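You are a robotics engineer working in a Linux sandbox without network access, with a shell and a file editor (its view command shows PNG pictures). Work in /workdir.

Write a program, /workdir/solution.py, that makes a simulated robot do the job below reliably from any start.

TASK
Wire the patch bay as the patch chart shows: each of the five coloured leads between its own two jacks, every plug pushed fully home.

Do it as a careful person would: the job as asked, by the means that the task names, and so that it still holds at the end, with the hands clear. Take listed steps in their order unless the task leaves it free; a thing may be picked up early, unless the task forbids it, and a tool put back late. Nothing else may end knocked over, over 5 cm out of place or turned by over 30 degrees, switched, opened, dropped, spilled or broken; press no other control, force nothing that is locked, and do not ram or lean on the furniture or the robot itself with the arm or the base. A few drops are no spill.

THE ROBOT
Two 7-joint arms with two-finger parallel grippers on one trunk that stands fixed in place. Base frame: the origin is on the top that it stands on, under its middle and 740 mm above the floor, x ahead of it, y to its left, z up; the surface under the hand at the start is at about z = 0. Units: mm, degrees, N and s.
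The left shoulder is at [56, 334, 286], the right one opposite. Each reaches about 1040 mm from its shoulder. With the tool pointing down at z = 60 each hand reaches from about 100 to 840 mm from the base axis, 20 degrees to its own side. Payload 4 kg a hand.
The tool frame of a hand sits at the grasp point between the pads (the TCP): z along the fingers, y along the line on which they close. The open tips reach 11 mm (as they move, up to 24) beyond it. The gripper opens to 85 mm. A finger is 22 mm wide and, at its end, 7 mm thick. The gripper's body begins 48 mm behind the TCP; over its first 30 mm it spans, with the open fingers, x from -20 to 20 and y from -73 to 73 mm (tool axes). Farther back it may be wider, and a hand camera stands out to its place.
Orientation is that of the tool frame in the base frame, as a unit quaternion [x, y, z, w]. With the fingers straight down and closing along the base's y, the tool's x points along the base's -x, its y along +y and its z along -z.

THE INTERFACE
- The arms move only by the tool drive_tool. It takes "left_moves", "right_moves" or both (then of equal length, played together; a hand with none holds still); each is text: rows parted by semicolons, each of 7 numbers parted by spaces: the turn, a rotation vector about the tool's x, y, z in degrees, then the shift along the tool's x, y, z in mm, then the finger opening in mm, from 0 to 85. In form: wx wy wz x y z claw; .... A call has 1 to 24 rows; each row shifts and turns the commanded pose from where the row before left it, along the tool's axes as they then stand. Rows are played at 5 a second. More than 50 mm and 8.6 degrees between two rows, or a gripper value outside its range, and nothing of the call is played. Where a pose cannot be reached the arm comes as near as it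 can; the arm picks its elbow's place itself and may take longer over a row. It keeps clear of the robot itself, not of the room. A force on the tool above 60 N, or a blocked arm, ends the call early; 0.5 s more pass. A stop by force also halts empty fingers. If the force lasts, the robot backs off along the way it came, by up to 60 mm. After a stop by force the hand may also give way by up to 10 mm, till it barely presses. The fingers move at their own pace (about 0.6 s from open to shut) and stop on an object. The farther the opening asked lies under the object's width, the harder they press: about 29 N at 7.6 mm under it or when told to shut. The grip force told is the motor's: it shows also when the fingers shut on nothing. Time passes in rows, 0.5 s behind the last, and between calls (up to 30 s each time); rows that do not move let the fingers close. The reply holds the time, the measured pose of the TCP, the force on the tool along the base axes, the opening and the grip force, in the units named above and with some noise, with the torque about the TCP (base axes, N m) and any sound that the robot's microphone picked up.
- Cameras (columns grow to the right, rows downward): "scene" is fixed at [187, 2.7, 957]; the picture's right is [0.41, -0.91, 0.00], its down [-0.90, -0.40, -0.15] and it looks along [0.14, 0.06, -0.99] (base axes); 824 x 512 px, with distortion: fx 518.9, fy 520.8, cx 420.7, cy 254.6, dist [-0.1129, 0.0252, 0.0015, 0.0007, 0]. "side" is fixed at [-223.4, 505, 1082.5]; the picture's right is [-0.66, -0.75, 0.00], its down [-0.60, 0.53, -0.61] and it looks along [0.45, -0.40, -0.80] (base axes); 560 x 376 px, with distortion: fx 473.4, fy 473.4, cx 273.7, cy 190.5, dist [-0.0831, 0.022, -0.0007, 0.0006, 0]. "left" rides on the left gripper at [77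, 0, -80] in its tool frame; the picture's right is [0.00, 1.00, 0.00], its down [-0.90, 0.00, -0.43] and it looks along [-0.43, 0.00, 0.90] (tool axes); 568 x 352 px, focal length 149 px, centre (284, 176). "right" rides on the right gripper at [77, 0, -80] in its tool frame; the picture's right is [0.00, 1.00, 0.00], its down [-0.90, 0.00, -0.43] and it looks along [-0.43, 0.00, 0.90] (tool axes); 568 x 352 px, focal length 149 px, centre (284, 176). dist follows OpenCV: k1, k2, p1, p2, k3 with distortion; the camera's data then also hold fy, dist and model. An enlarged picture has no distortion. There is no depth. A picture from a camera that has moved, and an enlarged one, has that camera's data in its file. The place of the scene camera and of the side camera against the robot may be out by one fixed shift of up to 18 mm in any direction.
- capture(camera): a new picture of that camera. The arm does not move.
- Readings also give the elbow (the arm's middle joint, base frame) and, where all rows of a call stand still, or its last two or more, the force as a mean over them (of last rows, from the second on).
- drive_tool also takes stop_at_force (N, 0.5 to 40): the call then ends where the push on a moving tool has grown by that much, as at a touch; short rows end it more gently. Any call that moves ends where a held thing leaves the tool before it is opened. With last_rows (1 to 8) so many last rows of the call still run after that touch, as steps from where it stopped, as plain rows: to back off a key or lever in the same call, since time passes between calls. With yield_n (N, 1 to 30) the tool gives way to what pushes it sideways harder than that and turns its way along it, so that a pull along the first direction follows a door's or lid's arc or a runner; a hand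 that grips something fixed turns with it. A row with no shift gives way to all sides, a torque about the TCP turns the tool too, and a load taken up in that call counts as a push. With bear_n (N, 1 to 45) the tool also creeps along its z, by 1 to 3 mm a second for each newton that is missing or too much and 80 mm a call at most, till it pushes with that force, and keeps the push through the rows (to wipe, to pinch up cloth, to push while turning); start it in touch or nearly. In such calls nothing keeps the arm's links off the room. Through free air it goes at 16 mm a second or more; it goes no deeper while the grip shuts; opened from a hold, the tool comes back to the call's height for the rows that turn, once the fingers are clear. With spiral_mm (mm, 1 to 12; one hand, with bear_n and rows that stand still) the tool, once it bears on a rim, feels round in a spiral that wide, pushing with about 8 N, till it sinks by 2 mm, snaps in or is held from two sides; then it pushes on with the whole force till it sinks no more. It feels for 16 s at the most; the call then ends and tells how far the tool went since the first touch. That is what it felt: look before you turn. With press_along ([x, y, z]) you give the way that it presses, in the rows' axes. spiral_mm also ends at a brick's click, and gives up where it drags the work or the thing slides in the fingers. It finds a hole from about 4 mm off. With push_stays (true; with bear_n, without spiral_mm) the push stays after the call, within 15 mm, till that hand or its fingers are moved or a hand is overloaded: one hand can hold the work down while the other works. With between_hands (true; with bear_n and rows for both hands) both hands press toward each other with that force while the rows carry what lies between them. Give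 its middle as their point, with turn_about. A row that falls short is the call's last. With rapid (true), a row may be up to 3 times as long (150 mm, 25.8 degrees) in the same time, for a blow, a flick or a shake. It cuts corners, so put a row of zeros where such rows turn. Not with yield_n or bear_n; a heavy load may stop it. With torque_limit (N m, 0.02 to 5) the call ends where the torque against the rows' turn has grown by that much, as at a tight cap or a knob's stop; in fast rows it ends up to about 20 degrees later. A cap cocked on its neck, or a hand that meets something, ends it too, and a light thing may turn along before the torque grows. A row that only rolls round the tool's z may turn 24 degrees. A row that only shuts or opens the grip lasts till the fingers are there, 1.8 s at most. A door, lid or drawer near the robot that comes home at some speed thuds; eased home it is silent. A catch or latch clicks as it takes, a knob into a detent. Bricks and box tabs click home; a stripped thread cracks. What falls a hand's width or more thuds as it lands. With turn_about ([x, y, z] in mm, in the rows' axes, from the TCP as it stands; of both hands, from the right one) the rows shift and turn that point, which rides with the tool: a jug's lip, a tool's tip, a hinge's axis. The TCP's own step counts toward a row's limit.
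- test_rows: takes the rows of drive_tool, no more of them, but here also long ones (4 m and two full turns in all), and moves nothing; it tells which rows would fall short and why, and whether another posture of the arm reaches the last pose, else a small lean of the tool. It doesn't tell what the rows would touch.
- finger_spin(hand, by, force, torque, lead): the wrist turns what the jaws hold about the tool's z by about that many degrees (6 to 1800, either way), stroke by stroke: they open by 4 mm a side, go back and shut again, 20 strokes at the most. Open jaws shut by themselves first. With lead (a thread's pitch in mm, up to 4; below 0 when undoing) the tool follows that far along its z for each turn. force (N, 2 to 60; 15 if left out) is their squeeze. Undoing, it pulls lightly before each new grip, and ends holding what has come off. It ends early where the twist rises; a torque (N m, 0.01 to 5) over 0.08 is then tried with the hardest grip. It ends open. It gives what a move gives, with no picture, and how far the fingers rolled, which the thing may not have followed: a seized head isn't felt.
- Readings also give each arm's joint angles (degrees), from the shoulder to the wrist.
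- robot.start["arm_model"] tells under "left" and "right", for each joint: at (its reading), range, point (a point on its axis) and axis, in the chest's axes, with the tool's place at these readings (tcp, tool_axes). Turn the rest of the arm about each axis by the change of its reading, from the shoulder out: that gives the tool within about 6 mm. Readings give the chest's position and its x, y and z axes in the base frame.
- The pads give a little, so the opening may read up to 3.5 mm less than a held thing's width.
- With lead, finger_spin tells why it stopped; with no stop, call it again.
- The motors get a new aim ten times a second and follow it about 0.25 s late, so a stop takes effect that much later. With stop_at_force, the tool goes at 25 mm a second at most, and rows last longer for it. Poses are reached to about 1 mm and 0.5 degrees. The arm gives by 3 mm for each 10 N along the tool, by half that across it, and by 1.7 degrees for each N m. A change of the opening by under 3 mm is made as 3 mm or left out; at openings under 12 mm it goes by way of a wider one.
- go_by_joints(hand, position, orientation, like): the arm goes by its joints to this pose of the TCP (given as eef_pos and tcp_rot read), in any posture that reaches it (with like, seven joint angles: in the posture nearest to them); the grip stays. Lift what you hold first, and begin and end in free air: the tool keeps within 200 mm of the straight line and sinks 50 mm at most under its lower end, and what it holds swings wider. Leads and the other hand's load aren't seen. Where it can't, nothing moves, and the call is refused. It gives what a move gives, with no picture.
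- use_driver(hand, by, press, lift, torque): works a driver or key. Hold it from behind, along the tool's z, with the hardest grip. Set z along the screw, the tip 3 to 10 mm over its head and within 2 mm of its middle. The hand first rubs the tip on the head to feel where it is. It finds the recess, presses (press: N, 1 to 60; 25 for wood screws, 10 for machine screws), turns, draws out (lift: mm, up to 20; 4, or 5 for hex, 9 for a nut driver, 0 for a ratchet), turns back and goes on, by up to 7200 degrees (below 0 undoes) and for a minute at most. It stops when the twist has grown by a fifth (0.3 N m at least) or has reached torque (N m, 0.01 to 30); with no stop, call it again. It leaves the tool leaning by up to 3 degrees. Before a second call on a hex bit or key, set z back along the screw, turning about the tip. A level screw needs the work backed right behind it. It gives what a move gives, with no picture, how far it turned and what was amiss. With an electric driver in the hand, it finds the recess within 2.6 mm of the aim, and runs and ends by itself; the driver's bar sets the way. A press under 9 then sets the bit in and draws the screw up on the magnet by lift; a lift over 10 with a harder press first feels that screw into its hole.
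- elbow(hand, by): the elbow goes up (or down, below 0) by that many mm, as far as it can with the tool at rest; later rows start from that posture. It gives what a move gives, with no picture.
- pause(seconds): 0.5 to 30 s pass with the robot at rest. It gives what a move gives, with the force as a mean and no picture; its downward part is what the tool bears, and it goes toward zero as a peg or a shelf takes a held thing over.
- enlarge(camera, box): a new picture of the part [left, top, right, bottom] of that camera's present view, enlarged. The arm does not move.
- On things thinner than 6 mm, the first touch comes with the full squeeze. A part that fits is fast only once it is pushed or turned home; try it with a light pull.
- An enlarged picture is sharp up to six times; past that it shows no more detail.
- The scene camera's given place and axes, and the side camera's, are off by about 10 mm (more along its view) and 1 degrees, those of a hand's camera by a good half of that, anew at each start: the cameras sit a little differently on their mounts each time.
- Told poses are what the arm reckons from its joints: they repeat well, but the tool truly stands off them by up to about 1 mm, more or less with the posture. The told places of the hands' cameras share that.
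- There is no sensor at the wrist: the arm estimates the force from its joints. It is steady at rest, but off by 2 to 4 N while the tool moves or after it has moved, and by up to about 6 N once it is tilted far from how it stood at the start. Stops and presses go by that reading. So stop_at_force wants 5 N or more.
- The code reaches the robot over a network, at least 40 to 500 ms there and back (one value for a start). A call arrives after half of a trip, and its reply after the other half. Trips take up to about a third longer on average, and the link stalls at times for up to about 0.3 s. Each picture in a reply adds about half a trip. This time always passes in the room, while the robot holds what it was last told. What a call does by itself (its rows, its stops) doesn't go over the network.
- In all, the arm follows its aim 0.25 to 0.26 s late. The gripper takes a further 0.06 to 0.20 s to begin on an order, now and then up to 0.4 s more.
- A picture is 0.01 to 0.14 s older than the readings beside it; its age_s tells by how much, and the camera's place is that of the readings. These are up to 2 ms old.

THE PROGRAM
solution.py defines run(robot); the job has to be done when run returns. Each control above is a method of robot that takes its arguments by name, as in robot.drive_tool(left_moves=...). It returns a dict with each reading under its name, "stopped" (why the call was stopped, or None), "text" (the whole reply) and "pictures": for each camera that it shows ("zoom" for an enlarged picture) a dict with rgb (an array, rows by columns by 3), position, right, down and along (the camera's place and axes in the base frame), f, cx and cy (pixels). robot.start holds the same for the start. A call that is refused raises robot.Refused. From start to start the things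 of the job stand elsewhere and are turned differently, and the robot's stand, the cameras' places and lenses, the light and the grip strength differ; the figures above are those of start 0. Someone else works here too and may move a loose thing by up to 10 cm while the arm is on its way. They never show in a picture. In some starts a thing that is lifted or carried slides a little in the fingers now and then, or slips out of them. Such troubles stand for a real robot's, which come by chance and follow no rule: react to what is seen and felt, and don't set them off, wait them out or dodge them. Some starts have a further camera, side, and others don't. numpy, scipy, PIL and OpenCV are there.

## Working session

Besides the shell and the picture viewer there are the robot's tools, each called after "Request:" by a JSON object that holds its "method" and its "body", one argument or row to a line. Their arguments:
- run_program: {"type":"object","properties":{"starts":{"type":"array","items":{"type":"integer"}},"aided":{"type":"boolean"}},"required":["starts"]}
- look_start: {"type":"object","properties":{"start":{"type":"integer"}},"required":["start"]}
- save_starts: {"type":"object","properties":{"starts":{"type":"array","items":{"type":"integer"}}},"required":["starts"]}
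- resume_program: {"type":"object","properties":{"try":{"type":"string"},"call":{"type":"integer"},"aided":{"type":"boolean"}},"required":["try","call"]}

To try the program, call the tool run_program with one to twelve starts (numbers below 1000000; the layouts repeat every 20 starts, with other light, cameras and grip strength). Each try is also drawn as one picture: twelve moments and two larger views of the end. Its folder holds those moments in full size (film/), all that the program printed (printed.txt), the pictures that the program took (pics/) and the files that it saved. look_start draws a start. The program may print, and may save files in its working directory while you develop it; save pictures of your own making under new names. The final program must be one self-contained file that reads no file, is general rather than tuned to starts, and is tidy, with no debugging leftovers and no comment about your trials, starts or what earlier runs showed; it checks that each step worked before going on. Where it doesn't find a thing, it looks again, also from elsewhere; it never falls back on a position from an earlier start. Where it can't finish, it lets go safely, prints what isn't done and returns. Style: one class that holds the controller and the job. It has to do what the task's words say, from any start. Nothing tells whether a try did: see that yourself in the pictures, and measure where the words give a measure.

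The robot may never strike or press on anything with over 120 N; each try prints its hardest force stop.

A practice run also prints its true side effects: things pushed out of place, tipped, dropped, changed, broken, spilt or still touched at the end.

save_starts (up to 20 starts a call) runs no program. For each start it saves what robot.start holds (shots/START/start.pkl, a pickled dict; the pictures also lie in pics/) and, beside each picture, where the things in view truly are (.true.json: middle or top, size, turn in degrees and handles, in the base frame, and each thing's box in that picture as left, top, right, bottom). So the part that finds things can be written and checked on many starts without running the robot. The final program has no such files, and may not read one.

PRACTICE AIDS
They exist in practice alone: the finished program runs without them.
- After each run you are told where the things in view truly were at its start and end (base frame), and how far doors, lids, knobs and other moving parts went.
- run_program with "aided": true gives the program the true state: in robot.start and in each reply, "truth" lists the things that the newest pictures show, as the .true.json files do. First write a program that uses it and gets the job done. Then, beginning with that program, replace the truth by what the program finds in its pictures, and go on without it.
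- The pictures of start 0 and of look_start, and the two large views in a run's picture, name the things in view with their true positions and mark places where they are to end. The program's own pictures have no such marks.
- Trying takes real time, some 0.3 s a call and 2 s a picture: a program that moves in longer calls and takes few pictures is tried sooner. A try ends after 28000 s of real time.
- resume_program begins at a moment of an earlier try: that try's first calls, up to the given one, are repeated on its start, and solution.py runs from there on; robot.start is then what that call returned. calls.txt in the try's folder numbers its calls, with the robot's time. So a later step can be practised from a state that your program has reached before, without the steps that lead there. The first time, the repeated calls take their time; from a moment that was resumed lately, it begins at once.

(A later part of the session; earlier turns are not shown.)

Request:
{"method": "run_program", "body": {
  "starts": [8,10,13,16],
  "aided": true
}}

```text
start 8: the program ran to its end; ended at 147 s after 123 calls; force stops 0; side effects: pb yellow lead b is still touched; picture: runs/033_start8/film.png
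truly, at the start (base frame, mm): red patch lead middle [511.0, 418.0, 3.0]; red plug middle [462.0, 529.0, 7.0], turned -146.0 degrees; red plug middle [428.0, 507.0, 7.0], turned -146.0 degrees; yellow patch lead middle [268.0, 207.0, 3.0]; yellow plug middle [163.0, 269.0, 7.0], turned -111.0 degrees; yellow plug middle [148.0, 232.0, 7.0], turned -112.0 degrees; blue patch lead middle [191.0, 16.0, 3.0]; blue plug middle [138.0, 125.0, 7.0], turned -145.0 degrees; blue plug middle [106.0, 102.0, 7.0], turned -145.0 degrees; green patch lead middle [481.0, 166.0, 3.0]; green plug middle [382.0, 95.0, 7.0], turned -45.0 degrees; green plug middle [410.0, 67.0, 7.0], turned -45.0 degrees; white patch lead middle [418.0, 394.0, 4.0]; white plug middle [322.0, 430.0, 7.0], turned -126.0 degrees; white plug middle [299.0, 398.0, 7.0], turned -126.0 degrees; patch chart middle [527.0, -20.0, 133.0], turned -131.0 degrees
truly, at the end (base frame, mm): red patch lead middle [511.0, 418.0, 3.0]; red plug middle [462.0, 529.0, 7.0], turned -146.0 degrees; red plug middle [428.0, 507.0, 7.0], turned -146.0 degrees; yellow patch lead middle [186.0, 196.0, 53.0]; yellow plug middle [240.0, 340.0, 7.0], turned -175.0 degrees; yellow plug middle [80.0, 140.0, 193.0], turned -66.0 degrees; blue patch lead middle [191.0, 16.0, 3.0]; blue plug middle [138.0, 125.0, 7.0], turned -145.0 degrees; blue plug middle [106.0, 102.0, 7.0], turned -145.0 degrees; green patch lead middle [481.0, 166.0, 3.0]; green plug middle [382.0, 95.0, 7.0], turned -45.0 degrees; green plug middle [410.0, 67.0, 7.0], turned -45.0 degrees; white patch lead middle [418.0, 394.0, 4.0]; white plug middle [322.0, 430.0, 7.0], turned -126.0 degrees; white plug middle [299.0, 398.0, 7.0], turned -126.0 degrees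; patch bay middle [356.0, 244.0, 27.0], turned -142.0 degrees
295, -116, 150]]
[79 t103 r190] 16 False [ 288. -112.  239.] [ -9.1   4.1 -14.3] 13 [[41, -163, -45], [306, -118, 171]]
[81 t105 r194] None False [ 271. -107.  205.] [ 0.7 -0.7  2.2] 13 [[42, -164, -46], [290, -115, 138]]
[83 t106 r197] 6 False [ 277. -109.  217.] [-1.  1. -1.] 13 [[41, -163, -46], [295, -116, 149]]
[85 t109 r201] 16 False [ 288. -112.  238.] [ -9.1   3.7 -13.8] 13 [[40, -162, -46], [306, -119, 170]]
[87 t110 r205] None False [ 271. -108.  204.] [0.6 0.1 0.6] 13 [[42, -164, -46], [289, -114, 137]]
[89 t112 r209] 6 False [ 278. -109.  219.] [-3.   1.3 -2.7] 13 [[41, -163, -46], [296, -116, 151]]
[91 t115 r213] 16 False [ 288. -113.  239.] [ -8.8   2.6 -13.4] 13 [[40, -162, -45], [306, -120, 172]]
[93 t116 r218] None False [ 272. -108.  205.] [ 0.6 -0.   1.3] 13 [[41, -163, -46], [290, -115, 138]]
[95 t118 r222] 6 False [ 278. -110.  218.] [-1.7  1.3 -2.9] 13 [[41, -163, -46], [296, -116, 151]]
[97 t121 r227] 16 False [ 289. -113.  239.] [ -9.1   3.2 -13.3] 13 [[40, -162, -45], [306, -120, 172]]
[99 t122 r231] None False [ 272. -108.  206.] [ 0.2 -0.1  0.6] 13 [[41, -163, -46], [290, -115, 138]]
[101 t124 r235] 6 False [ 279. -110.  219.] [-2.3  1.2 -3.5] 13 [[40, -162, -46], [296, -116, 152]]
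[103 t127 r240] 16 False [ 289. -113.  240.] [ -8.5   3.5 -14. ] 13 [[39, -162, -45], [307, -119, 173]]
[105 t128 r244] None False [ 273. -107.  206.] [-0.4  0.3  1. ] 13 [[40, -162, -46], [291, -115, 139]]
[107 t130 r247] 6 False [ 279. -110.  220.] [-1.8  0.5 -3.3] 13 [[40, -162, -46], [298, -116, 152]]
[109 t133 r252] 16 False [ 290. -113.  240.] [ -8.4   2.7 -14.2] 13 [[39, -162, -45], [308, -120, 173]]
[111 t134 r257] None False [ 273. -108.  207.] [1.  0.7 2. ] 13 [[40, -162, -46], [291, -115, 140]]
[113 t136 r261] 6 False [ 280. -109.  219.] [-1.2  0.6 -1.4] 13 [[40, -162, -46], [298, -116, 151]]
[115 t138 r267] 16 False [ 289. -113.  240.] [ -8.6   2.6 -13.7] 13 [[39, -162, -45], [308, -120, 172]]
[117 t140 r271] None False [ 273. -107.  206.] [ 0.6  0.2 -0.3] 13 [[40, -162, -46], [292, -114, 138]]
[119 t142 r275] 6 False [ 281. -109.  221.] [-2.5  0.9 -2.9] 13 [[39, -162, -46], [298, -117, 153]]
[121 t144 r280] 16 False [ 290. -113.  242.] [ -8.2   4.1 -13.2] 13 [[39, -162, -45], [308, -120, 174]]
[123 t146 r285] None False [ 274. -107.  208.] [0.4 0.8 0.5] 13 [[41, -161, -46], [292, -114, 140]]
[123 t146 r285]   WORK FREE False (array([136. , -52.6]), np.True_) calls 112 [ 274.4 -107.4  154.8]
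lift False
[123 t146 r285] END seated 0 places 0

start 10: the program ran to its end; ended at 120 s after 61 calls; force stops 0; side effects: pb yellow lead b is still touched; picture: runs/033_start10/film.png
truly, at the start (base frame, mm): red patch lead middle [408.0, 343.0, 3.0]; red plug middle [287.0, 359.0, 7.0], turned -88.0 degrees; red plug middle [288.0, 319.0, 7.0], turned -88.0 degrees; yellow patch lead middle [273.0, -88.0, 3.0]; yellow plug middle [152.0, -74.0, 7.0], turned -87.0 degrees; yellow plug middle [154.0, -114.0, 7.0], turned -87.0 degrees; blue patch lead middle [324.0, -189.0, 3.0]; blue plug middle [203.0, -182.0, 7.0], turned -84.0 degrees; blue plug middle [207.0, -222.0, 7.0], turned -84.0 degrees; green patch lead middle [431.0, 74.0, 3.0]; green plug middle [411.0, -47.0, 7.0], turned 0.0 degrees; green plug middle [451.0, -47.0, 7.0], turned 0.0 degrees; white patch lead middle [427.0, 240.0, 3.0]; white plug middle [324.0, 264.0, 7.0], turned -94.0 degrees; white plug middle [320.0, 224.0, 7.0], turned -94.0 degrees; patch bay middle [312.0, 38.0, 27.0], turned -86.0 degrees
truly, at the end (base frame, mm): red patch lead middle [408.0, 343.0, 3.0]; red plug middle [287.0, 359.0, 7.0], turned -88.0 degrees; red plug middle [288.0, 319.0, 7.0], turned -88.0 degrees; yellow patch lead middle [239.0, -205.0, 338.0]; yellow plug middle [217.0, -196.0, 145.0], turned 163.0 degrees; yellow plug middle [186.0, -284.0, 461.0], turned -23.0 degrees; blue patch lead middle [324.0, -192.0, 3.0]; blue plug middle [207.0, -205.0, 7.0], turned -72.0 degrees; blue plug middle [207.0, -222.0, 7.0], turned -84.0 degrees; green patch lead middle [431.0, 74.0, 3.0]; green plug middle [411.0, -47.0, 7.0], turned 0.0 degrees; green plug middle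 [451.0, -47.0, 7.0], turned 0.0 degrees; white patch lead middle [427.0, 240.0, 3.0]; white plug middle [324.0, 264.0, 7.0], turned -94.0 degrees; white plug middle [320.0, 224.0, 7.0], turned -94.0 degrees
63] 6 True [194. -92.  65.] [-1.3 -0.5 -0.1] 14 [[96, -167, -46], [211, -101, -7]]
[17 t56 r74] 6 False [ 246. -118.  170.] [-0.8  2.7 -1.2] 14 [[98, -167, -46], [265, -126, 98]]
[19 t58 r80] 16 True [ 259. -123.  195.] [-3.1  3.4 -3.7] 14 [[96, -167, -46], [277, -132, 123]]
[21 t61 r84] None True [ 240. -115.  157.] [-1.3  1.6  0.9] 14 [[96, -167, -46], [258, -123, 85]]
[23 t64 r90] 6 False [ 262. -125.  200.] [-1.4  1.4 -2. ] 14 [[96, -167, -46], [279, -133, 128]]
[25 t67 r95] 16 True [ 273. -130.  223.] [-7.7  3.1 -9.2] 14 [[55, -160, -46], [290, -139, 154]]
[27 t69 r99] None True [ 255. -122.  187.] [-1.6  0.5  0.2] 14 [[54, -160, -46], [273, -130, 118]]
[29 t73 r105] 6 False [ 273. -130.  221.] [-2.4  1.9 -2.9] 14 [[49, -158, -46], [290, -138, 151]]
[31 t75 r110] 16 True [ 284. -135.  245.] [ -7.2   3.4 -10. ] 14 [[31, -121, -42], [301, -143, 176]]
[33 t78 r115] None True [ 266. -127.  209.] [-1.5  1.   1.1] 14 [[30, -120, -41], [282, -135, 139]]
[35 t81 r120] 6 False [ 283. -135.  242.] [-3.   2.5 -3.4] 14 [[31, -121, -41], [300, -142, 172]]
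[37 t83 r124] 16 True [ 296. -140.  265.] [ -8.6   4.9 -10.7] 14 [[58, -116, -42], [312, -148, 196]]
[39 t86 r129] None True [ 278. -132.  229.] [-1.5  0.5 -0.4] 14 [[59, -116, -40], [294, -140, 160]]
[41 t89 r135] 6 False [ 294. -141.  262.] [-4.3  3.  -4.2] 14 [[59, -116, -40], [310, -148, 192]]
[43 t91 r140] 16 True [ 306. -145.  286.] [ -9.3   3.9 -10.2] 14 [[79, -125, -46], [317, -150, 212]]
[45 t93 r145] None True [ 289. -138.  249.] [-1.8  0.9  0.5] 14 [[79, -124, -39], [301, -143, 175]]
[47 t96 r152] 6 False [ 303. -144.  278.] [-4.4  2.6 -3.3] 14 [[79, -124, -40], [315, -149, 204]]
[49 t99 r158] 16 True [ 318. -151.  305.] [-1.6  1.5 -1.4] 14 [[69, -97, -46], [329, -156, 231]]
[51 t101 r162] None True [ 298. -141.  266.] [-1.5  1.3  0.9] 14 [[69, -97, -46], [310, -147, 191]]
[53 t105 r170] 6 False [ 324. -154.  320.] [-4.1  2.  -3.1] 14 [[71, -94, -46], [335, -160, 245]]
[55 t108 r174] 16 True [ 338. -161.  346.] [-1.1  0.6  0.2] 14 [[298, -238, -45], [349, -166, 272]]
[57 t110 r179] None True [ 317. -152.  307.] [-0.2  0.4  0.7] 14 [[298, -237, -46], [329, -156, 232]]
[59 t112 r182] 6 True [ 326. -155.  321.] [0.6 2.7 0.5] 14 [[298, -237, -46], [337, -160, 247]]
[59 t112 r182]   WORK FREE True (array([137. , -65.2]), np.False_) calls 48 [ 325.7 -155.1  268.5]
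[61 t120 r193] 10 True [ 326. -155.  480.] [ 0.5  0.4 -1.4] 14 [[227, -109, 93], [312, -148, 408]]
lift True
[61 t120 r193] END seated 0 places 0

start 13: the program ran to its end; ended at 93 s after 50 calls; force stops 0; side effects: pb yellow lead b is still touched; picture: runs/033_start13/film.png
truly, at the start (base frame, mm): red patch lead middle [520.0, 455.0, 3.0]; red plug middle [450.0, 553.0, 7.0], turned -140.0 degrees; red plug middle [419.0, 527.0, 7.0], turned -140.0 degrees; yellow patch lead middle [237.0, 192.0, 3.0]; yellow plug middle [209.0, 310.0, 7.0], turned -158.0 degrees; yellow plug middle [172.0, 295.0, 7.0], turned -158.0 degrees; blue patch lead middle [204.0, -1.0, 3.0]; blue plug middle [164.0, 114.0, 7.0], turned -151.0 degrees; blue plug middle [129.0, 95.0, 7.0], turned -152.0 degrees; green patch lead middle [514.0, 168.0, 3.0]; green plug middle [408.0, 108.0, 7.0], turned -51.0 degrees; green plug middle [433.0, 77.0, 7.0], turned -51.0 degrees; white patch lead middle [574.0, 352.0, 3.0]; white plug middle [487.0, 438.0, 7.0], turned -126.0 degrees; white plug middle [464.0, 406.0, 7.0], turned -126.0 degrees; patch bay middle [383.0, 243.0, 27.0], turned -131.0 degrees
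truly, at the end (base frame, mm): red patch lead middle [520.0, 455.0, 3.0]; red plug middle [450.0, 553.0, 7.0], turned -140.0 degrees; red plug middle [419.0, 527.0, 7.0], turned -140.0 degrees; yellow patch lead middle [130.0, 121.0, 329.0]; yellow plug middle [129.0, 148.0, 136.0], turned 88.0 degrees; yellow plug middle [42.0, 99.0, 454.0], turned -68.0 degrees; blue patch lead middle [204.0, -1.0, 3.0]; blue plug middle [164.0, 114.0, 7.0], turned -151.0 degrees; blue plug middle [129.0, 95.0, 7.0], turned -152.0 degrees; green patch lead middle [514.0, 168.0, 3.0]; green plug middle [408.0, 108.0, 7.0], turned -51.0 degrees; green plug middle [433.0, 77.0, 7.0], turned -51.0 degrees; white patch lead middle [574.0, 352.0, 3.0]; white plug middle [487.0, 438.0, 7.0], turned -126.0 degrees; white plug middle [464.0, 406.0, 7.0], turned -126.0 degrees
13 [ 383.  243. -131.] [ 380.  240. -131.    0.]
[4 t17 r29]  pick right cost 0.9 angle 55.0 roll 0.0 head -117 swing
hold [-1.7  0.  22.7 55.   0. ]
[12 t35 r47] 6 False [ 109. -173.  177.] [ 0.4  2.  -1.7] 14 [[57, -173, -46], [100, -193, 104]]
[14 t36 r50] None True [ 109. -174.  165.] [0.6 0.4 1. ] 14 [[59, -174, -46], [100, -194, 93]]
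[16 t43 r62] 6 True [193. -94.  65.] [-0.5 -0.3  0.3] 14 [[55, -171, -46], [214, -104, -7]]
[18 t51 r73] 6 False [ 263. -129.  203.] [-1.6  0.6 -0.9] 14 [[54, -170, -46], [284, -138, 132]]
[20 t53 r79] 16 True [ 275. -133.  226.] [-4.4  2.6 -5.7] 14 [[36, -154, -46], [295, -143, 158]]
[22 t55 r83] None True [ 257. -125.  190.] [0.8 1.1 1.2] 14 [[37, -155, -46], [278, -135, 121]]
[24 t58 r88] 6 False [ 275. -133.  225.] [-1.7  1.5 -0.7] 14 [[31, -150, -46], [295, -143, 156]]
[26 t60 r92] 16 True [ 287. -140.  249.] [-4.9  1.3 -6.9] 14 [[17, -88, -46], [307, -149, 180]]
[28 t62 r95] None True [ 268. -131.  212.] [ 0.9 -0.7  1.6] 14 [[16, -82, -46], [289, -140, 143]]
[30 t65 r100] 6 False [ 286. -140.  246.] [-1.   1.2 -0.7] 14 [[17, -87, -46], [306, -149, 177]]
[32 t67 r104] 16 True [ 299. -145.  270.] [-4.5  1.9 -6.6] 14 [[39, -85, -46], [319, -155, 202]]
[34 t69 r108] None True [ 279. -137.  233.] [-0.3 -0.3  1.9] 14 [[40, -86, -45], [300, -146, 165]]
[36 t72 r113] 6 False [ 297. -145.  268.] [-1.7 -0.3 -1.5] 14 [[40, -91, -46], [317, -154, 199]]
[38 t74 r117] 16 True [ 309. -150.  291.] [-4.6  2.7 -7.6] 14 [[63, -91, -41], [329, -159, 222]]
[40 t76 r121] None True [ 290. -142.  254.] [ 0.2 -1.1  2.2] 14 [[63, -91, -41], [311, -151, 186]]
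[42 t78 r126] 6 False [ 306. -150.  286.] [-0.6 -0.   0. ] 14 [[63, -91, -40], [327, -160, 217]]
[44 t80 r130] 16 True [ 320. -156.  313.] [-0.   0.6  0.2] 14 [[242, -179, -45], [340, -166, 244]]
[46 t82 r134] None True [ 300. -146.  273.] [ 0.6 -0.5  0.8] 14 [[238, -180, -46], [319, -156, 204]]
[48 t85 r139] 6 True [ 325. -158.  321.] [-0.6  0.8 -2. ] 14 [[238, -184, -43], [345, -168, 253]]
[48 t85 r139]   WORK FREE True (array([137., -67.]), np.False_) calls 36 [ 324.8 -158.3  268.5]
[50 t92 r152] 10 True [ 324. -159.  479.] [-0.9 -1.1  0. ] 14 [[238, -129, 82], [332, -163, 401]]
lift True
[50 t92 r152] END seated 0 places 0

start 16: the program ran to its end; ended at 99 s after 43 calls; force stops 0; side effects: pb yellow lead b is still touched; picture: runs/033_start16/film.png
truly, at the start (base frame, mm): red patch lead middle [402.0, 354.0, 3.0]; red plug middle [280.0, 361.0, 7.0], turned -84.0 degrees; red plug middle [285.0, 321.0, 7.0], turned -84.0 degrees; yellow patch lead middle [233.0, -109.0, 3.0]; yellow plug middle [111.0, -107.0, 7.0], turned -81.0 degrees; yellow plug middle [117.0, -147.0, 7.0], turned -82.0 degrees; blue patch lead middle [416.0, -313.0, 3.0]; blue plug middle [328.0, -228.0, 7.0], turned -125.0 degrees; blue plug middle [306.0, -261.0, 7.0], turned -125.0 degrees; green patch lead middle [453.0, 53.0, 3.0]; green plug middle [388.0, -47.0, 7.0], turned -30.0 degrees; green plug middle [423.0, -67.0, 7.0], turned -30.0 degrees; white patch lead middle [426.0, 237.0, 3.0]; white plug middle [324.0, 282.0, 7.0], turned -83.0 degrees; white plug middle [329.0, 242.0, 7.0], turned -83.0 degrees; patch chart middle [585.0, 111.0, 133.0], turned -89.0 degrees
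truly, at the end (base frame, mm): red patch lead middle [402.0, 354.0, 3.0]; red plug middle [280.0, 361.0, 7.0], turned -84.0 degrees; red plug middle [285.0, 321.0, 7.0], turned -84.0 degrees; yellow patch lead middle [195.0, -216.0, 310.0]; yellow plug middle [170.0, -207.0, 113.0], turned -171.0 degrees; yellow plug middle [184.0, -295.0, 397.0], turned 6.0 degrees; blue patch lead middle [416.0, -313.0, 3.0]; blue plug middle [328.0, -228.0, 7.0], turned -125.0 degrees; blue plug middle [306.0, -261.0, 7.0], turned -125.0 degrees; green patch lead middle [453.0, 56.0, 3.0]; green plug middle [395.0, -43.0, 7.0], turned -25.0 degrees; green plug middle [423.0, -67.0, 7.0], turned -30.0 degrees; white patch lead middle [426.0, 237.0, 3.0]; white plug middle [324.0, 282.0, 7.0], turned -83.0 degrees; white plug middle [329.0, 242.0, 7.0], turned -83.0 degrees
16 [269.   32.  -87.5] [269.   25.5 -87.5   0. ]
[4 t21 r31]  pick right cost 0.7 angle 55.0 roll 0.0 head -84 
hold [-1.7  0.  22.7 55.   0. ]
[11 t39 r48] 6 False [ 169. -137.  153.] [-1.3  0.1 -0.6] 14 [[131, -164, -46], [172, -160, 82]]
[13 t41 r51] None True [ 170. -138.  141.] [-1.2  0.1  0.6] 14 [[131, -164, -46], [172, -160, 71]]
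[15 t50 r64] 6 True [199.  26.  65.] [ 1.2 -0.6 -2.3] 14 [[130, -164, -46], [220, 28, -5]]
[17 t56 r75] 6 False [263.  34. 178.] [-0.1 -0.2 -2.9] 14 [[130, -164, -46], [285, 37, 109]]
[19 t59 r81] 16 True [278.  35. 204.] [-2.1 -1.2 -6.7] 14 [[125, -165, -46], [299, 38, 135]]
[21 t61 r85] None True [256.  33. 166.] [ 1.1 -0.1  0.3] 14 [[125, -165, -46], [278, 35, 97]]
[23 t65 r89] 6 False [277.  35. 203.] [-0.5  0.6 -3.8] 14 [[125, -165, -46], [298, 38, 134]]
[25 t67 r94] 16 True [292.  36. 228.] [-3.3 -1.9 -6.8] 14 [[124, -163, -46], [313, 38, 159]]
[27 t70 r98] None True [270.  35. 190.] [ 2.2 -0.1 -1.2] 14 [[123, -163, -46], [292, 37, 121]]
[29 t73 r103] 6 False [291.  36. 227.] [-0.7 -0.4 -2.9] 14 [[116, -162, -46], [313, 39, 158]]
[31 t76 r108] 16 True [305.  39. 252.] [-2.6 -2.3 -8.9] 14 [[68, -121, -46], [326, 42, 183]]
[33 t78 r112] None True [284.  36. 213.] [ 1.8 -0.8 -1.1] 14 [[65, -118, -46], [305, 39, 145]]
[35 t81 r116] 6 False [303.  39. 249.] [-1.1 -1.3 -4.4] 14 [[67, -120, -46], [324, 41, 180]]
[37 t84 r121] 16 False [315.  38. 269.] [-3.3 -1.4 -9. ] 14 [[80, -92, -46], [336, 41, 201]]
[39 t86 r124] None True [294.  37. 231.] [ 0.9  0.5 -1. ] 14 [[77, -88, -46], [315, 39, 163]]
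[41 t88 r128] 6 True [305.  38. 252.] [ 0.6  0.1 -3.5] 14 [[78, -89, -46], [325, 41, 184]]
[41 t88 r128]   WORK FREE True (array([137. ,  17.5]), np.False_) calls 30 [304.6  38.5 199.1]
[43 t98 r145] 10 True [334. -98. 420.] [-0.4  1.4 -1.3] 14 [[237, -113, 61], [324, -99, 344]]
lift True
[43 t98 r145] END seated 0 places 0
```

```bash
cd /workdir && head -32 runs/033_start8/printed.txt | cut -c1-170; ls runs/033_start8 runs/033_start8/film; ls runs | tail -8; cat x7.py; head -50 runs/032_start8/printed.txt | cut -c1-170
```

```text
8 [ 376.2  244.2 -139.2] [ 376.2  245.2 -140.     0. ]
[4 t17 r28]  pick right cost 1.4 angle 55.0 roll 0.0 head -63 
hold [-1.7  0.  22.7 55.   0. ]
[11 t28 r40] 6 False [ 171. -119.   61.] [-0.7  0.4 -1.8] 14 [[145, -158, -46], [181, -138, -12]]
[13 t30 r43] None True [ 171. -120.   48.] [-0.5 -1.5 -0.2] 14 [[145, -158, -46], [181, -140, -24]]
[15 t33 r48] 6 True [194. -75.  66.] [-1.8 -1.1  0. ] 14 [[145, -158, -46], [214, -83, -7]]
[17 t35 r52] 6 False [203. -78.  84.] [-1.5  1.5 -0.2] 14 [[145, -158, -46], [224, -85, 13]]
[19 t37 r56] 16 True [216. -83. 108.] [-4.3  3.8 -5.3] 14 [[145, -158, -46], [235, -90, 38]]
[21 t39 r60] None True [197. -76.  70.] [ 0.6 -0.5  2.4] 14 [[145, -158, -46], [216, -83, 0]]
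[23 t42 r64] 6 False [214. -83. 103.] [-1.4  2.  -1.1] 14 [[145, -158, -46], [234, -90, 33]]
[25 t44 r68] 16 True [227. -87. 127.] [-4.1  3.8 -6. ] 13 [[145, -158, -46], [246, -94, 58]]
[27 t46 r73] None True [208. -80.  90.] [ 0.2 -0.2  1.2] 13 [[145, -158, -46], [227, -87, 20]]
[29 t49 r79] 6 False [225. -87. 124.] [-1.9  1.3 -1.9] 13 [[145, -158, -46], [245, -95, 54]]
[31 t51 r83] 16 True [239. -91. 148.] [-4.8  2.9 -5.8] 13 [[145, -159, -46], [258, -99, 79]]
[33 t53 r87] None True [219. -85. 110.] [0.7 0.1 0.3] 13 [[145, -158, -46], [239, -92, 41]]
[35 t56 r92] 6 False [238. -92. 147.] [-2.5  0.3 -1.9] 13 [[145, -158, -46], [257, -100, 77]]
[37 t58 r96] 16 True [251. -97. 170.] [-5.1  3.3 -6.1] 13 [[145, -159, -46], [270, -105, 101]]
[39 t60 r99] None True [232. -90. 133.] [0.2 0.7 0.2] 13 [[145, -159, -46], [252, -98, 64]]
[41 t63 r105] 6 False [251. -97. 169.] [-0.9  2.3 -1.8] 13 [[145, -159, -46], [270, -105, 100]]
[43 t65 r109] 16 True [ 264. -102.  194.] [-4.9  2.6 -6.5] 13 [[143, -160, -46], [284, -109, 125]]
[45 t67 r112] None True [244. -94. 156.] [-0.2  0.4  0.6] 13 [[143, -159, -46], [264, -102, 87]]
[47 t70 r117] 6 False [ 262. -101.  190.] [-2.4  1.2 -2.5] 13 [[143, -160, -46], [281, -109, 121]]
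[49 t72 r122] 16 False [ 272. -104.  211.] [ -7.9   3.4 -12.4] 13 [[73, -165, -46], [291, -110, 144]]
[51 t74 r126] None False [255. -99. 177.] [ 0.2 -0.7  1.9] 13 [[75, -166, -46], [273, -106, 109]]
[53 t76 r130] 6 False [ 269. -105.  205.] [-1.4  1.  -2.1] 13 [[73, -165, -46], [287, -113, 137]]
[55 t78 r135] 16 False [ 279. -106.  225.] [-10.2   4.4 -14.1] 13 [[62, -163, -45], [297, -113, 158]]
[57 t80 r140] None False [ 263. -103.  191.] [ 0.8 -0.   0.9] 13 [[63, -163, -46], [282, -109, 124]]
[59 t82 r144] 6 False [ 270. -106.  206.] [-1.6  0.2 -2.3] 13 [[62, -163, -46], [289, -113, 139]]
[61 t84 r149] 16 False [ 280. -108.  227.] [-11.1   5.6 -13.4] 13 [[61, -163, -45], [298, -114, 159]]
[63 t86 r154] None False [ 264. -104.  193.] [-0.6  1.2  0.5] 13 [[61, -163, -46], [282, -111, 126]]
[65 t88 r159] 6 False [ 271. -106.  207.] [-3.4  1.9 -2.6] 13 [[60, -164, -46], [290, -113, 140]]
[67 t90 r164] 16 False [ 282. -109.  228.] [-10.    3.9 -12.9] 13 [[40, -174, -46], [300, -117, 161]]
runs/033_start8:
calls.txt
film
film.png
log.pkl
pics
printed.txt
solution.py

runs/033_start8/film:
00_0s.png
01_30s.png
02_49s.png
03_63s.png
04_80s.png
05_92s.png
06_109s.png
07_121s.png
08_129s.png
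09_134s.png
10_142s.png
11_147s.png
031_start10
031_start8
032_start10
032_start8
033_start10
033_start13
033_start16
033_start8

import os
def run(robot):
    J = Dev(Proxy(robot)); J.t0 = time.time(); J.pics = []; J.states = {}
    def todo():
        J.find_things(); J.mounts = {h: np.zeros(6) for h in HANDS}
        J.wiring = {'green': [3, 8], 'blue': [2, 7], 'red': [0, 10], 'white': [1, 11], 'yellow': [5, 6]}
        J.take_turn("left"); J.take_turn("right")
        def truth():
            r = J.robot.capture(camera="scene"); b, share = J.bay, 0
            return np.r_[b, share], [t for t in r["truth"] if t["name"] == "yellow plug"]
        b0, P = truth()
        P = P if len(P) == 2 else [t for t in robot.start["truth"] if t["name"] == "yellow plug"]
        BB = pickle.load(open("/workdir/bays.pkl", "rb"))
        def yel(i): return np.mean([t["centre"] for t in json.load(open(f"/workdir/shots/{i}/pics/000_scene.true.json"))["things"] if t["name"] == "yellow plug"], 0)
        import json
        lay = min((0, 6, 8, 10, 13, 16, 17), key=lambda i: np.linalg.norm(yel(i) - np.mean([t["centre"] for t in P], 0)))
        J.bay = np.array(BB[lay], float); print(lay, J.bay, b0)
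        plugs = []
        for t in P:
            h = max((t["yaw"] + 90, t["yaw"] - 90), key=lambda h: -(level(h) @ turned(J.bay[2]))[1])
            plugs.append(np.r_[np.array(t["centre"]) - 10 * level(h), h, 0])
        plugs.sort(key=lambda p: J.in_bay(p[:3])[0] * WHICH); plug = plugs[0]; J.loose["yellow"] = plugs
        plan = J.best_pick([plug]); hand = J.active
        J.begin(plan); J.move(hand, plan["route"][:2]); print("hold", J.take(plan, plug))
        move = J.move
        def logged(hand, stances, *a, **k):
            ok = move(hand, stances, *a, **k); b, P = truth()
            J.say(k.get("stop_at_force"), ok, J.in_bay(J.tool(hand)[0]).round() + [0, 0, 53], (np.array(J.readings[hand + "_contact_force"]) @ turned(J.bay[2])), round(J.readings[hand + "_opening"]), [J.in_bay(np.array(t["centre"])).round().astype(int).tolist() for t in P])
            return ok
        J.move = logged
        edge = J.on_bay(np.array([137.0, -40.0, -BAY_TOP])); out = J.bay[2] + HEAD
        ray = level(out) * np.cos(np.radians(ELEV)) + UP * np.sin(np.radians(ELEV))
        here = J.stance(hand)
        J.draw_along(hand, [[np.r_[here[:2], 40], edge + far * ray + 15 * level(out)] for far in (100, 120, 140)], range(3), out, 8)
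        for count in range(9):
            J.draw_along(hand, [[edge + far * ray + 15 * level(out)] for far in (380, 340, 300)], range(3), J.stance(hand)[3], 6)
            if not J.readings["stopped"] or not J.holds_plug(hand): break
            J.move(hand, [shifted(J.stance(hand), 30 * ray)], step=5.0, stop_at_force=16)
            J.move(hand, [shifted(J.stance(hand), -45 * ray)], step=10.0)
        J.draw_up(hand, (480.0, 420.0, 360.0), 6)
    finish(J, todo)
WHICH = -1; HEAD = 10; ELEV = 52
8 [ 376.2  244.2 -139.2] [ 376.2  245.2 -140.     0. ]
[4 t18 r23]  pick right cost 1.4 angle 55.0 roll 0.0 head -63 
hold [-1.7  0.  22.7 55.   0. ]
[11 t35 r48] 8 True [212. -27.  78.] [-3.8 -2.  -5.4] 14 [[145, -158, -46], [221, -25, 2]]
[13 t38 r56] 6 False [234. -23. 109.] [-0.3  0.3 -2. ] 14 [[145, -157, -46], [242, -21, 33]]
[15 t40 r63] 16 True [250. -19. 131.] [-6.   1.8 -6. ] 14 [[145, -157, -46], [259, -17, 55]]
[17 t42 r69] None True [225. -25.  97.] [ 1.5 -0.4  1.6] 14 [[145, -158, -46], [234, -23, 22]]
[19 t45 r76] 6 False [249. -20. 126.] [-1.7  1.3 -2.7] 14 [[145, -157, -46], [258, -18, 51]]
[21 t47 r81] 16 True [265. -17. 149.] [-6.1  0.8 -6.5] 14 [[142, -158, -46], [274, -15, 74]]
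[23 t49 r86] None True [240. -22. 115.] [0.4 0.6 0. ] 14 [[142, -157, -46], [249, -20, 40]]
[25 t52 r92] 6 False [264. -18. 147.] [-1.8 -0.3 -3.8] 14 [[142, -158, -46], [272, -15, 71]]
[27 t54 r98] 16 True [280. -14. 168.] [-8.4  0.4 -9.1] 14 [[27, -161, -46], [288, -13, 92]]
[29 t56 r104] None True [256. -20. 135.] [0.6 1.3 0.8] 14 [[28, -161, -46], [263, -18, 60]]
[31 t58 r110] 6 False [276. -15. 164.] [-1.6  1.4 -2.9] 14 [[27, -161, -46], [285, -13, 88]]
[33 t60 r115] 16 True [292. -11. 184.] [ -9.3   0.8 -11.4] 14 [[13, -137, -46], [301, -10, 109]]
[35 t62 r120] None True [268. -17. 152.] [ 1.2 -0.5  1. ] 14 [[13, -138, -46], [277, -15, 76]]
[37 t65 r126] 6 False [289. -13. 179.] [-1.9  1.5 -2.9] 14 [[13, -137, -46], [297, -11, 103]]
[39 t67 r133] 16 True [304.  -9. 200.] [ -9.5   0.6 -10.4] 14 [[14, -114, -46], [312, -8, 124]]
[41 t69 r139] None True [280. -15. 167.] [ 1.6 -0.2  0.1] 14 [[17, -116, -46], [289, -13, 92]]
[43 t71 r145] 6 False [300. -12. 194.] [-0.3 -0.2 -3.1] 14 [[15, -114, -46], [308, -10, 118]]
[45 t74 r150] 16 True [316.  -8. 215.] [-8.9  0.1 -9.1] 14 [[21, -94, -46], [324, -6, 139]]
[47 t75 r155] None True [291. -13. 183.] [-0.4 -0.  -0.1] 14 [[24, -97, -46], [300, -11, 107]]
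[49 t78 r161] 6 False [313.  -9. 211.] [-3.1  1.  -3.5] 14 [[22, -95, -46], [321, -7, 135]]
[51 t80 r167] 16 True [329.  -5. 232.] [ -7.9   0.8 -10.7] 14 [[37, -79, -43], [337, -4, 156]]
[53 t82 r172] None True [304. -11. 200.] [ 0.7 -0.3  0.3] 14 [[37, -79, -44], [312, -9, 124]]
[55 t85 r177] 6 False [325.  -6. 226.] [-1.6  0.2 -2.9] 14 [[37, -79, -44], [333, -4, 150]]
[57 t87 r182] 16 True [341.  -4. 247.] [ -9.2   0.5 -10.5] 14 [[49, -63, -40], [349, -2, 171]]
[59 t89 r187] None True [316.  -9. 215.] [1.4 0.7 0.7] 14 [[50, -64, -40], [325, -6, 139]]
[61 t92 r192] 6 False [337.  -5. 241.] [-1.6  0.2 -1.6] 14 [[50, -64, -40], [345, -3, 165]]
[63 t94 r197] 16 True [353.  -1. 261.] [ -9.8  -0.4 -12.2] 14 [[82, -63, -41], [361, 1, 186]]
[65 t95 r201] None True [328.  -6. 229.] [ 0.8 -0.8 -0.6] 14 [[83, -62, -40], [336, -4, 153]]
[67 t98 r209] 6 False [328.  -6. 275.] [-2.3  0.5 -3.1] 14 [[83, -62, -41], [336, -4, 199]]
[67 t98 r209] END seated 0 places 0
```

View /workdir/runs/033_start8/film.png

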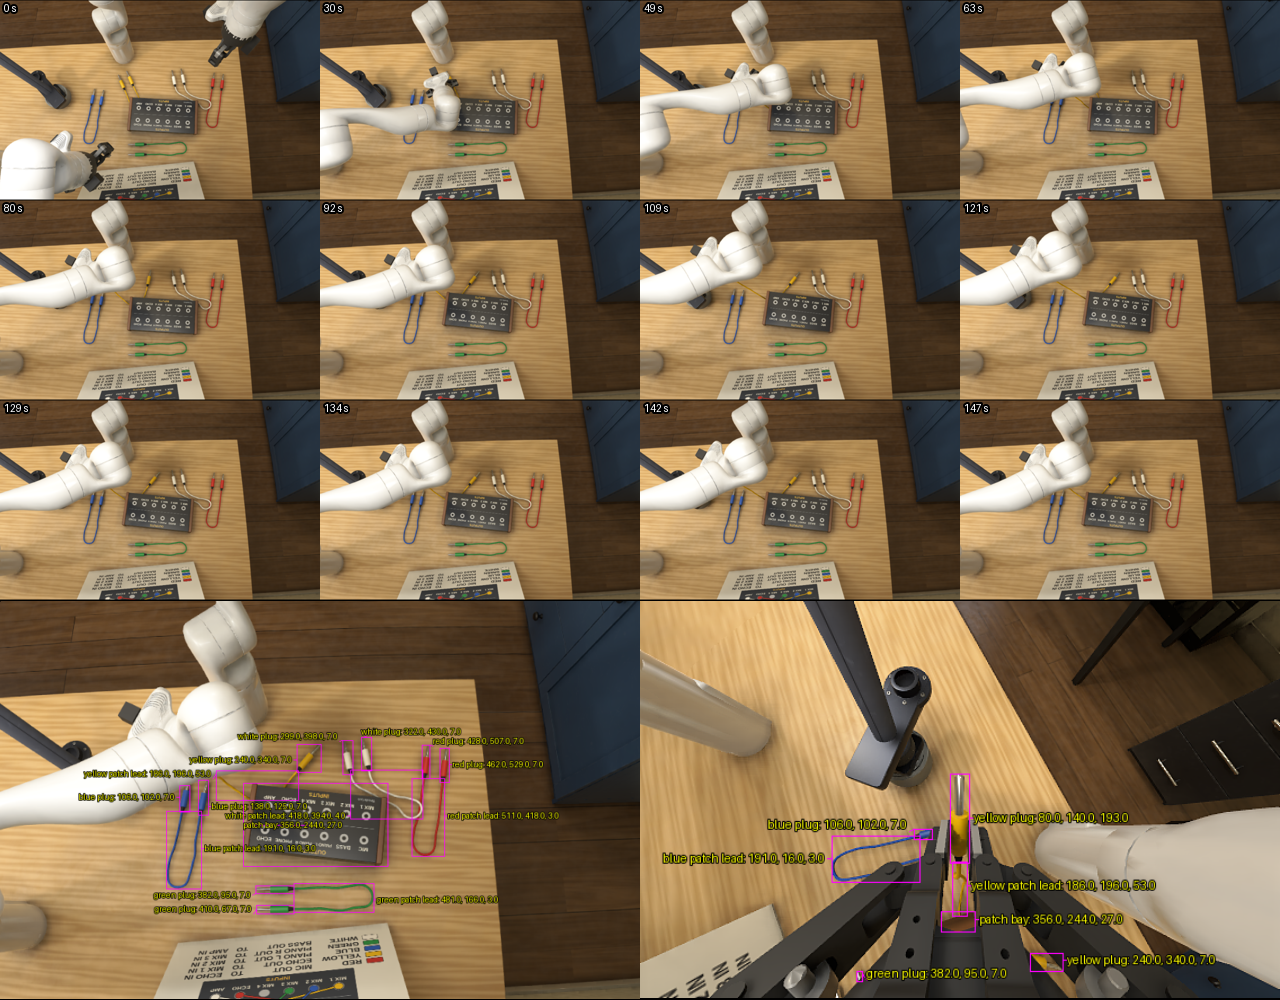

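```bash
cd /workdir && grep -n -A22 "WIRE yellow" runs/025_start28/printed.txt | cut -c1-200 | head -70; grep -n -A8 "def lift" runs/025_start28/solution.py | head -30
```

```text
50:[309 t767 r1356] WIRE yellow
51-[309 t767 r1357]  pick left cost 2.3 angle 55.0 roll 0.0 head -62 swing
52-[326 t828 r1496]  show left first left {'l': (6, -120, 55, ''), 'r': (5, 30, 45, '')} cost 1.5 heads -120/42 z 245 slant -45 swing 
53-[335 t848 r1530]   hang  off [ 24.6  25.5 -66. ] tilt 35 fit 0.99 edges 2.32 [1.5, 1.62, 1.72, 2.32, 2.32, 2.32] true tilt 35 err [-0.8  0.6 -1.2]
54-[339 t856 r1545]   hang  off [-0.4  0.7 -0.7] tilt 34 fit 1.09 edges 2.31 [2.31, 2.31, 2.31, 2.31, 2.31, 2.31] true tilt 35 err [-1.3  1.1 -2. ]
55-[341 t865 r1553]   caught angle 35.0 head 3 [-33.3 -44.7]
56-[346 t873 r1569]   HOLD NONE [ 2.   0.4  8.7  0.8 -1.9] 0.98 tilt 2.1 true 94 dcentre [-0.7  0.2 13.6]
57-[348 t875 r1574]   HOLD NONE [11.3  1.6  8.7 -1.8 -1.7] 0.92 tilt 2.6 true 94 dcentre [ 7.8  1.1 13.9]
58-[348 t875 r1574]   LINE UP FAILED 6 [ 382.   248.2 -139.7] [56.0, 0.32, 0.09] [11.3  1.6  8.7 -1.8 -1.7] 0.92 tilt 2.6 true 94 dcentre [ 7.8  1.1 13.9] 13.6
59-[348 t875 r1574]   HAND OVER
60-[353 t889 r1603]  show right first right {'r': (5, 60, 35, ''), 'l': (6, -120, 45, '')} cost 0.3 heads 60/-123 z 245 slant -45  
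61-[360 t902 r1631]   hang  off [-34.   30.5  10.1] tilt 12 fit 0.87 edges 1.96 [1.95, 1.95, 1.96, 1.96, 1.96, 1.96] true tilt 12 err [12.4 -2.6  5.3]
62-[364 t909 r1646]   hang  off [-12.3   2.   -4.7] tilt 11 fit 0.96 edges 2.22 [2.22, 2.22, 2.22, 2.22, 2.22, 2.22] true tilt 12 err [ 0.6 -0.4  0.6]
63-[368 t916 r1659]   hang  off [ 0.2 -0.1  0.1] tilt 11 fit 1.01 edges 2.15 [2.15, 2.15, 2.15, 2.15, 2.15, 2.15] true tilt 12 err [ 0.8 -0.5  0.7]
64-[370 t924 r1669]   caught angle 45.0 head -123 [  7.8 -47.4]
65-[377 t931 r1690]   BAY True [-4.6 14.9 -9.4] 0.43
66-[384 t947 r1714]   push [0.  9.2 0. ] 5 head 75 [0.6 0.1 1.5 0.1 0.2] 1.53 tilt 0.7 true 1 dcentre [ 0.  -0.   1.5]
67-[394 t968 r1750]   push [-0.3 11.4  0. ] 6 head -120 [-0.4  1.   0.3  0.3  0.3] 1.41 tilt 0.4 true 1 dcentre [ 0.1  0.8 -0.5]
68-[416 t1015 r1801] inspect 1:0/0.42 11:-3/0.63 0:0/0.82 10:0/0.51 8:0/0.73 3:0/0.69 2:0/0.63 7:0/0.53 5:0/0.79 6:0/0.89   
69-[417 t1020 r1805] END seated 10 places 5
1576:    def lift(self, hand):
1577-        """Slowly draws a lead up by its held plug, as nearly straight and as high as the arm can."""
1578-        here = self.stance(hand)
1579-        inward = unit((self.models[hand]["points"][1] - here[:3]) * [1, 1, 0])
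1580-        routes, costs = [], []
1581-        for height, far, slant in product((480.0, 420.0, 360.0, 280.0), (0, 70, 140), (here[5], 0.0, -45.0)):
1582-            top = raised(shifted(here, far * inward), height)
1583-            routes.append([shifted(here, 100 * UP), np.r_[top[:4], 0.0, slant]])
1584-            costs.append((480 - height) / 50 + far / 100 + abs(slant - here[5]) / 200)
--
1969:    def lift(self, hand):
1970-        super().lift(hand)
1971-        if self.readings["stopped"] or self.tool(hand)[0][2] < 400 or not self.holds_plug(hand): self.say("  LIFT", self.stance(hand), self.readings["stopped"], self.readings[hand + "_contact_force"], self.readings[hand + "_opening"])
1972-    def find_hanging(self, pictures, colour, near, reach, least):
1973-        r = super().find_hanging(pictures, colour, near, reach, least); p, fit, edges, every = self.last_hang; tr = ""
1974-        for q in self.pics[-2:]: q["tag"] = ("hang", colour, near, reach)
1975-        for t in self.true_plugs(colour):
1976-            d = plug_points(p, (10,))[0] - t["centre"]
1977-            if t["centre"][2] < 400: tr = ("true tilt", t.get("tilt"), "err", d @ turned(self.stance(self.active)[3]))
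```

```bash
cd /workdir && ls runs | head -60; for r in 026_start8 027_start8 028_start8 029_start8 030_start8 031_start8; do echo == $r; [ -f runs/$r/printed.txt ] && sed -n '2,14p' runs/$r/printed.txt | cut -c1-150; done
```

```text
002_start2
003_start0
004_start0
005_start0
006_start0
007_start0
008_start0
008_start1
008_start2
008_start3
009_start0
009_start3
010_start0
010_start3
011_start0
011_start3
012_start3
013_start3
014_start0
014_start3
015_start0
016_start21
016_start24
017_start21
017_start24
018_start24
019_start21
019_start24
020_start21
021_start21
022_start21
023_start21
024_start21
025_start28
025_start30
026_start10
026_start13
026_start16
026_start8
027_start10
027_start8
028_start10
028_start16
029_start10
029_start16
030_start10
030_start13
030_start16
030_start8
031_start10
031_start8
032_start10
032_start8
033_start10
033_start13
033_start16
033_start8
== 026_start8
  File "solution.py", line 2042, in finish
    todo()
    ~~~~^^
  File "solution.py", line 2066, in todo
    J.bay = np.r_[b[:2], J.bay[2] + (wrap(2 * (b[2] - J.bay[2])) / 2)]; print(J.bay, b)
                                               ~^^^
IndexError: list index out of range

[3 t16 r37] END seated 0 places 0
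== 027_start8
Traceback (most recent call last):
  File "solution.py", line 2042, in finish
    todo()
    ~~~~^^
  File "solution.py", line 2069, in todo
    h = max((t["yaw"] + 90, t["yaw"] - 90), key=lambda h: -(level(h) @ turned(J.bay[2]))[1])
  File "solution.py", line 2069, in <lambda>
    h = max((t["yaw"] + 90, t["yaw"] - 90), key=lambda h: -(level(h) @ turned(J.bay[2]))[1])
                                                                              ~~~~~^^^
IndexError: list index out of range

[3 t13 r22] END seated 0 places 0
== 028_start8
== 029_start8
== 030_start8
[4 t19 r41]  pick right cost 1.4 angle 55.0 roll 0.0 head -62 
hold [-1.7  0.  22.7 55.   0. ]
entry [(array([ 96.6, -67. , -53. ]), np.float64(0.21900454102605238)), (array([136. , -52.6, -53. ]), np.float64(0.0))]
[11 t30 r53] 6 False [ 134. -137.   44.] [159.   0.  35.] [-1.6  1.9 -2.8] 14 bay [ 0.  -1.   1.5] [0.7] [[145, -156, -29], [181, -140, -46]]
[13 t32 r58] 5 False [ 133. -134.   57.] [159.   0.  34.] [-1.8  2.1 -1.4] 14 bay [1.5 0.5 1.5] [0.7] [[142, -153, -13], [181, -140, -46]]
[15 t34 r64] 12 True [ 131. -131.   79.] [158.   1.  34.] [-4.   6.7 -6.9] 14 bay [61.5 53.   0. ] [0.7] [[141, -149, 11], [180, -139, -46]]
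[17 t37 r70] None False [ 133. -136.   33.] [159.   1.  35.] [ 1.2 -1.4  3. ] 14 bay [60.  51.5  0. ] [0.7] [[144, -154, -35], [180, -139, -46]]
[19 t40 r77] 6 False [ 140. -136.   58.] [159.   0.  34.] [-2.2  2.  -1.2] 14 bay [0.  0.5 0. ] [0.7] [[149, -155, -10], [180, -139, -46]]
[21 t45 r88] 6 False [104. -90. 105.] [159.   0.  35.] [-0.4  0.3 -3.3] 14 bay [30. 26.  0.] [0.5] [[114, -109, 37], [180, -139, -46]]
[23 t47 r95] 5 False [105. -91. 107.] [159.   0.  35.] [-0.2 -0.5 -2.7] 14 bay [30. 26.  0.] [0.5] [[114, -109, 41], [180, -139, -46]]
[25 t49 r101] 12 True [104. -90. 131.] [159.   0.  34.] [-1.5  2.4 -8.7] 13 bay [30.  24.5  1.5] [0.5] [[113, -107, 64], [179, -136, -46]]
[27 t52 r112] None True [105. -91.  83.] [159.   0.  35.] [-0.1 -1.1  2.5] 13 bay [60.  51.5  1.5] [0.5] [[114, -107, 16], [179, -136, -46]]
[29 t56 r123] 6 False [ 155. -122.   77.] [159.  -0.  34.] [-2.6  1.  -0.9] 14 bay [ 1.5 -1.   1.5] [0.8] [[163, -137, 10], [179, -136, -46]]
== 031_start8
[4 t16 r20]  pick right cost 1.4 angle 55.0 roll 0.0 head -62 
hold [-1.7  0.  22.7 55.   0. ]
[11 t28 r34] 6 False [ 134. -136.   47.] [-2.   2.  -2.2] 14 [[145, -156, -25], [181, -140, -46]]
[13 t30 r38] None True [ 135. -138.   35.] [-1.4  0.3 -0.9] 14 [[145, -158, -37], [181, -140, -46]]
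[15 t34 r48] 10 False [ 171. -100.   54.] [-1.7  1.6 -1.7] 14 [[190, -111, -17], [180, -139, -46]]
[17 t37 r55] 6 False [157. -87.  86.] [-3.   1.8 -3.9] 14 [[176, -97, 19], [180, -139, -46]]
[19 t40 r63] 6 False [158. -88. 147.] [-2.   0.3 -3.9] 14 [[174, -97, 78], [223, -83, -46]]
[21 t42 r68] 12 True [159. -87. 171.] [-3.4  2.7 -8.1] 14 [[175, -96, 102], [230, -71, -46]]
[23 t45 r74] None True [159. -88. 127.] [-0.5 -0.4  1.4] 14 [[175, -98, 57], [230, -69, -46]]
[25 t52 r88] 10 False [ 229. -134.   54.] [-4.   2.9 -1.3] 14 [[244, -143, -15], [229, -70, -46]]
[27 t58 r101] 6 True [150. -80. 110.] [ 0.1 -0.2 -1. ] 14 [[165, -89, 41], [230, -69, -46]]
[29 t62 r110] 6 False [149. -81. 176.] [-1.6  0.2 -3.5] 14 [[163, -89, 104], [230, -69, -46]]
[31 t63 r114] 12 True [148. -80. 199.] [-2.5  3.6 -8.4] 14 [[162, -89, 128], [232, -57, -46]]
```

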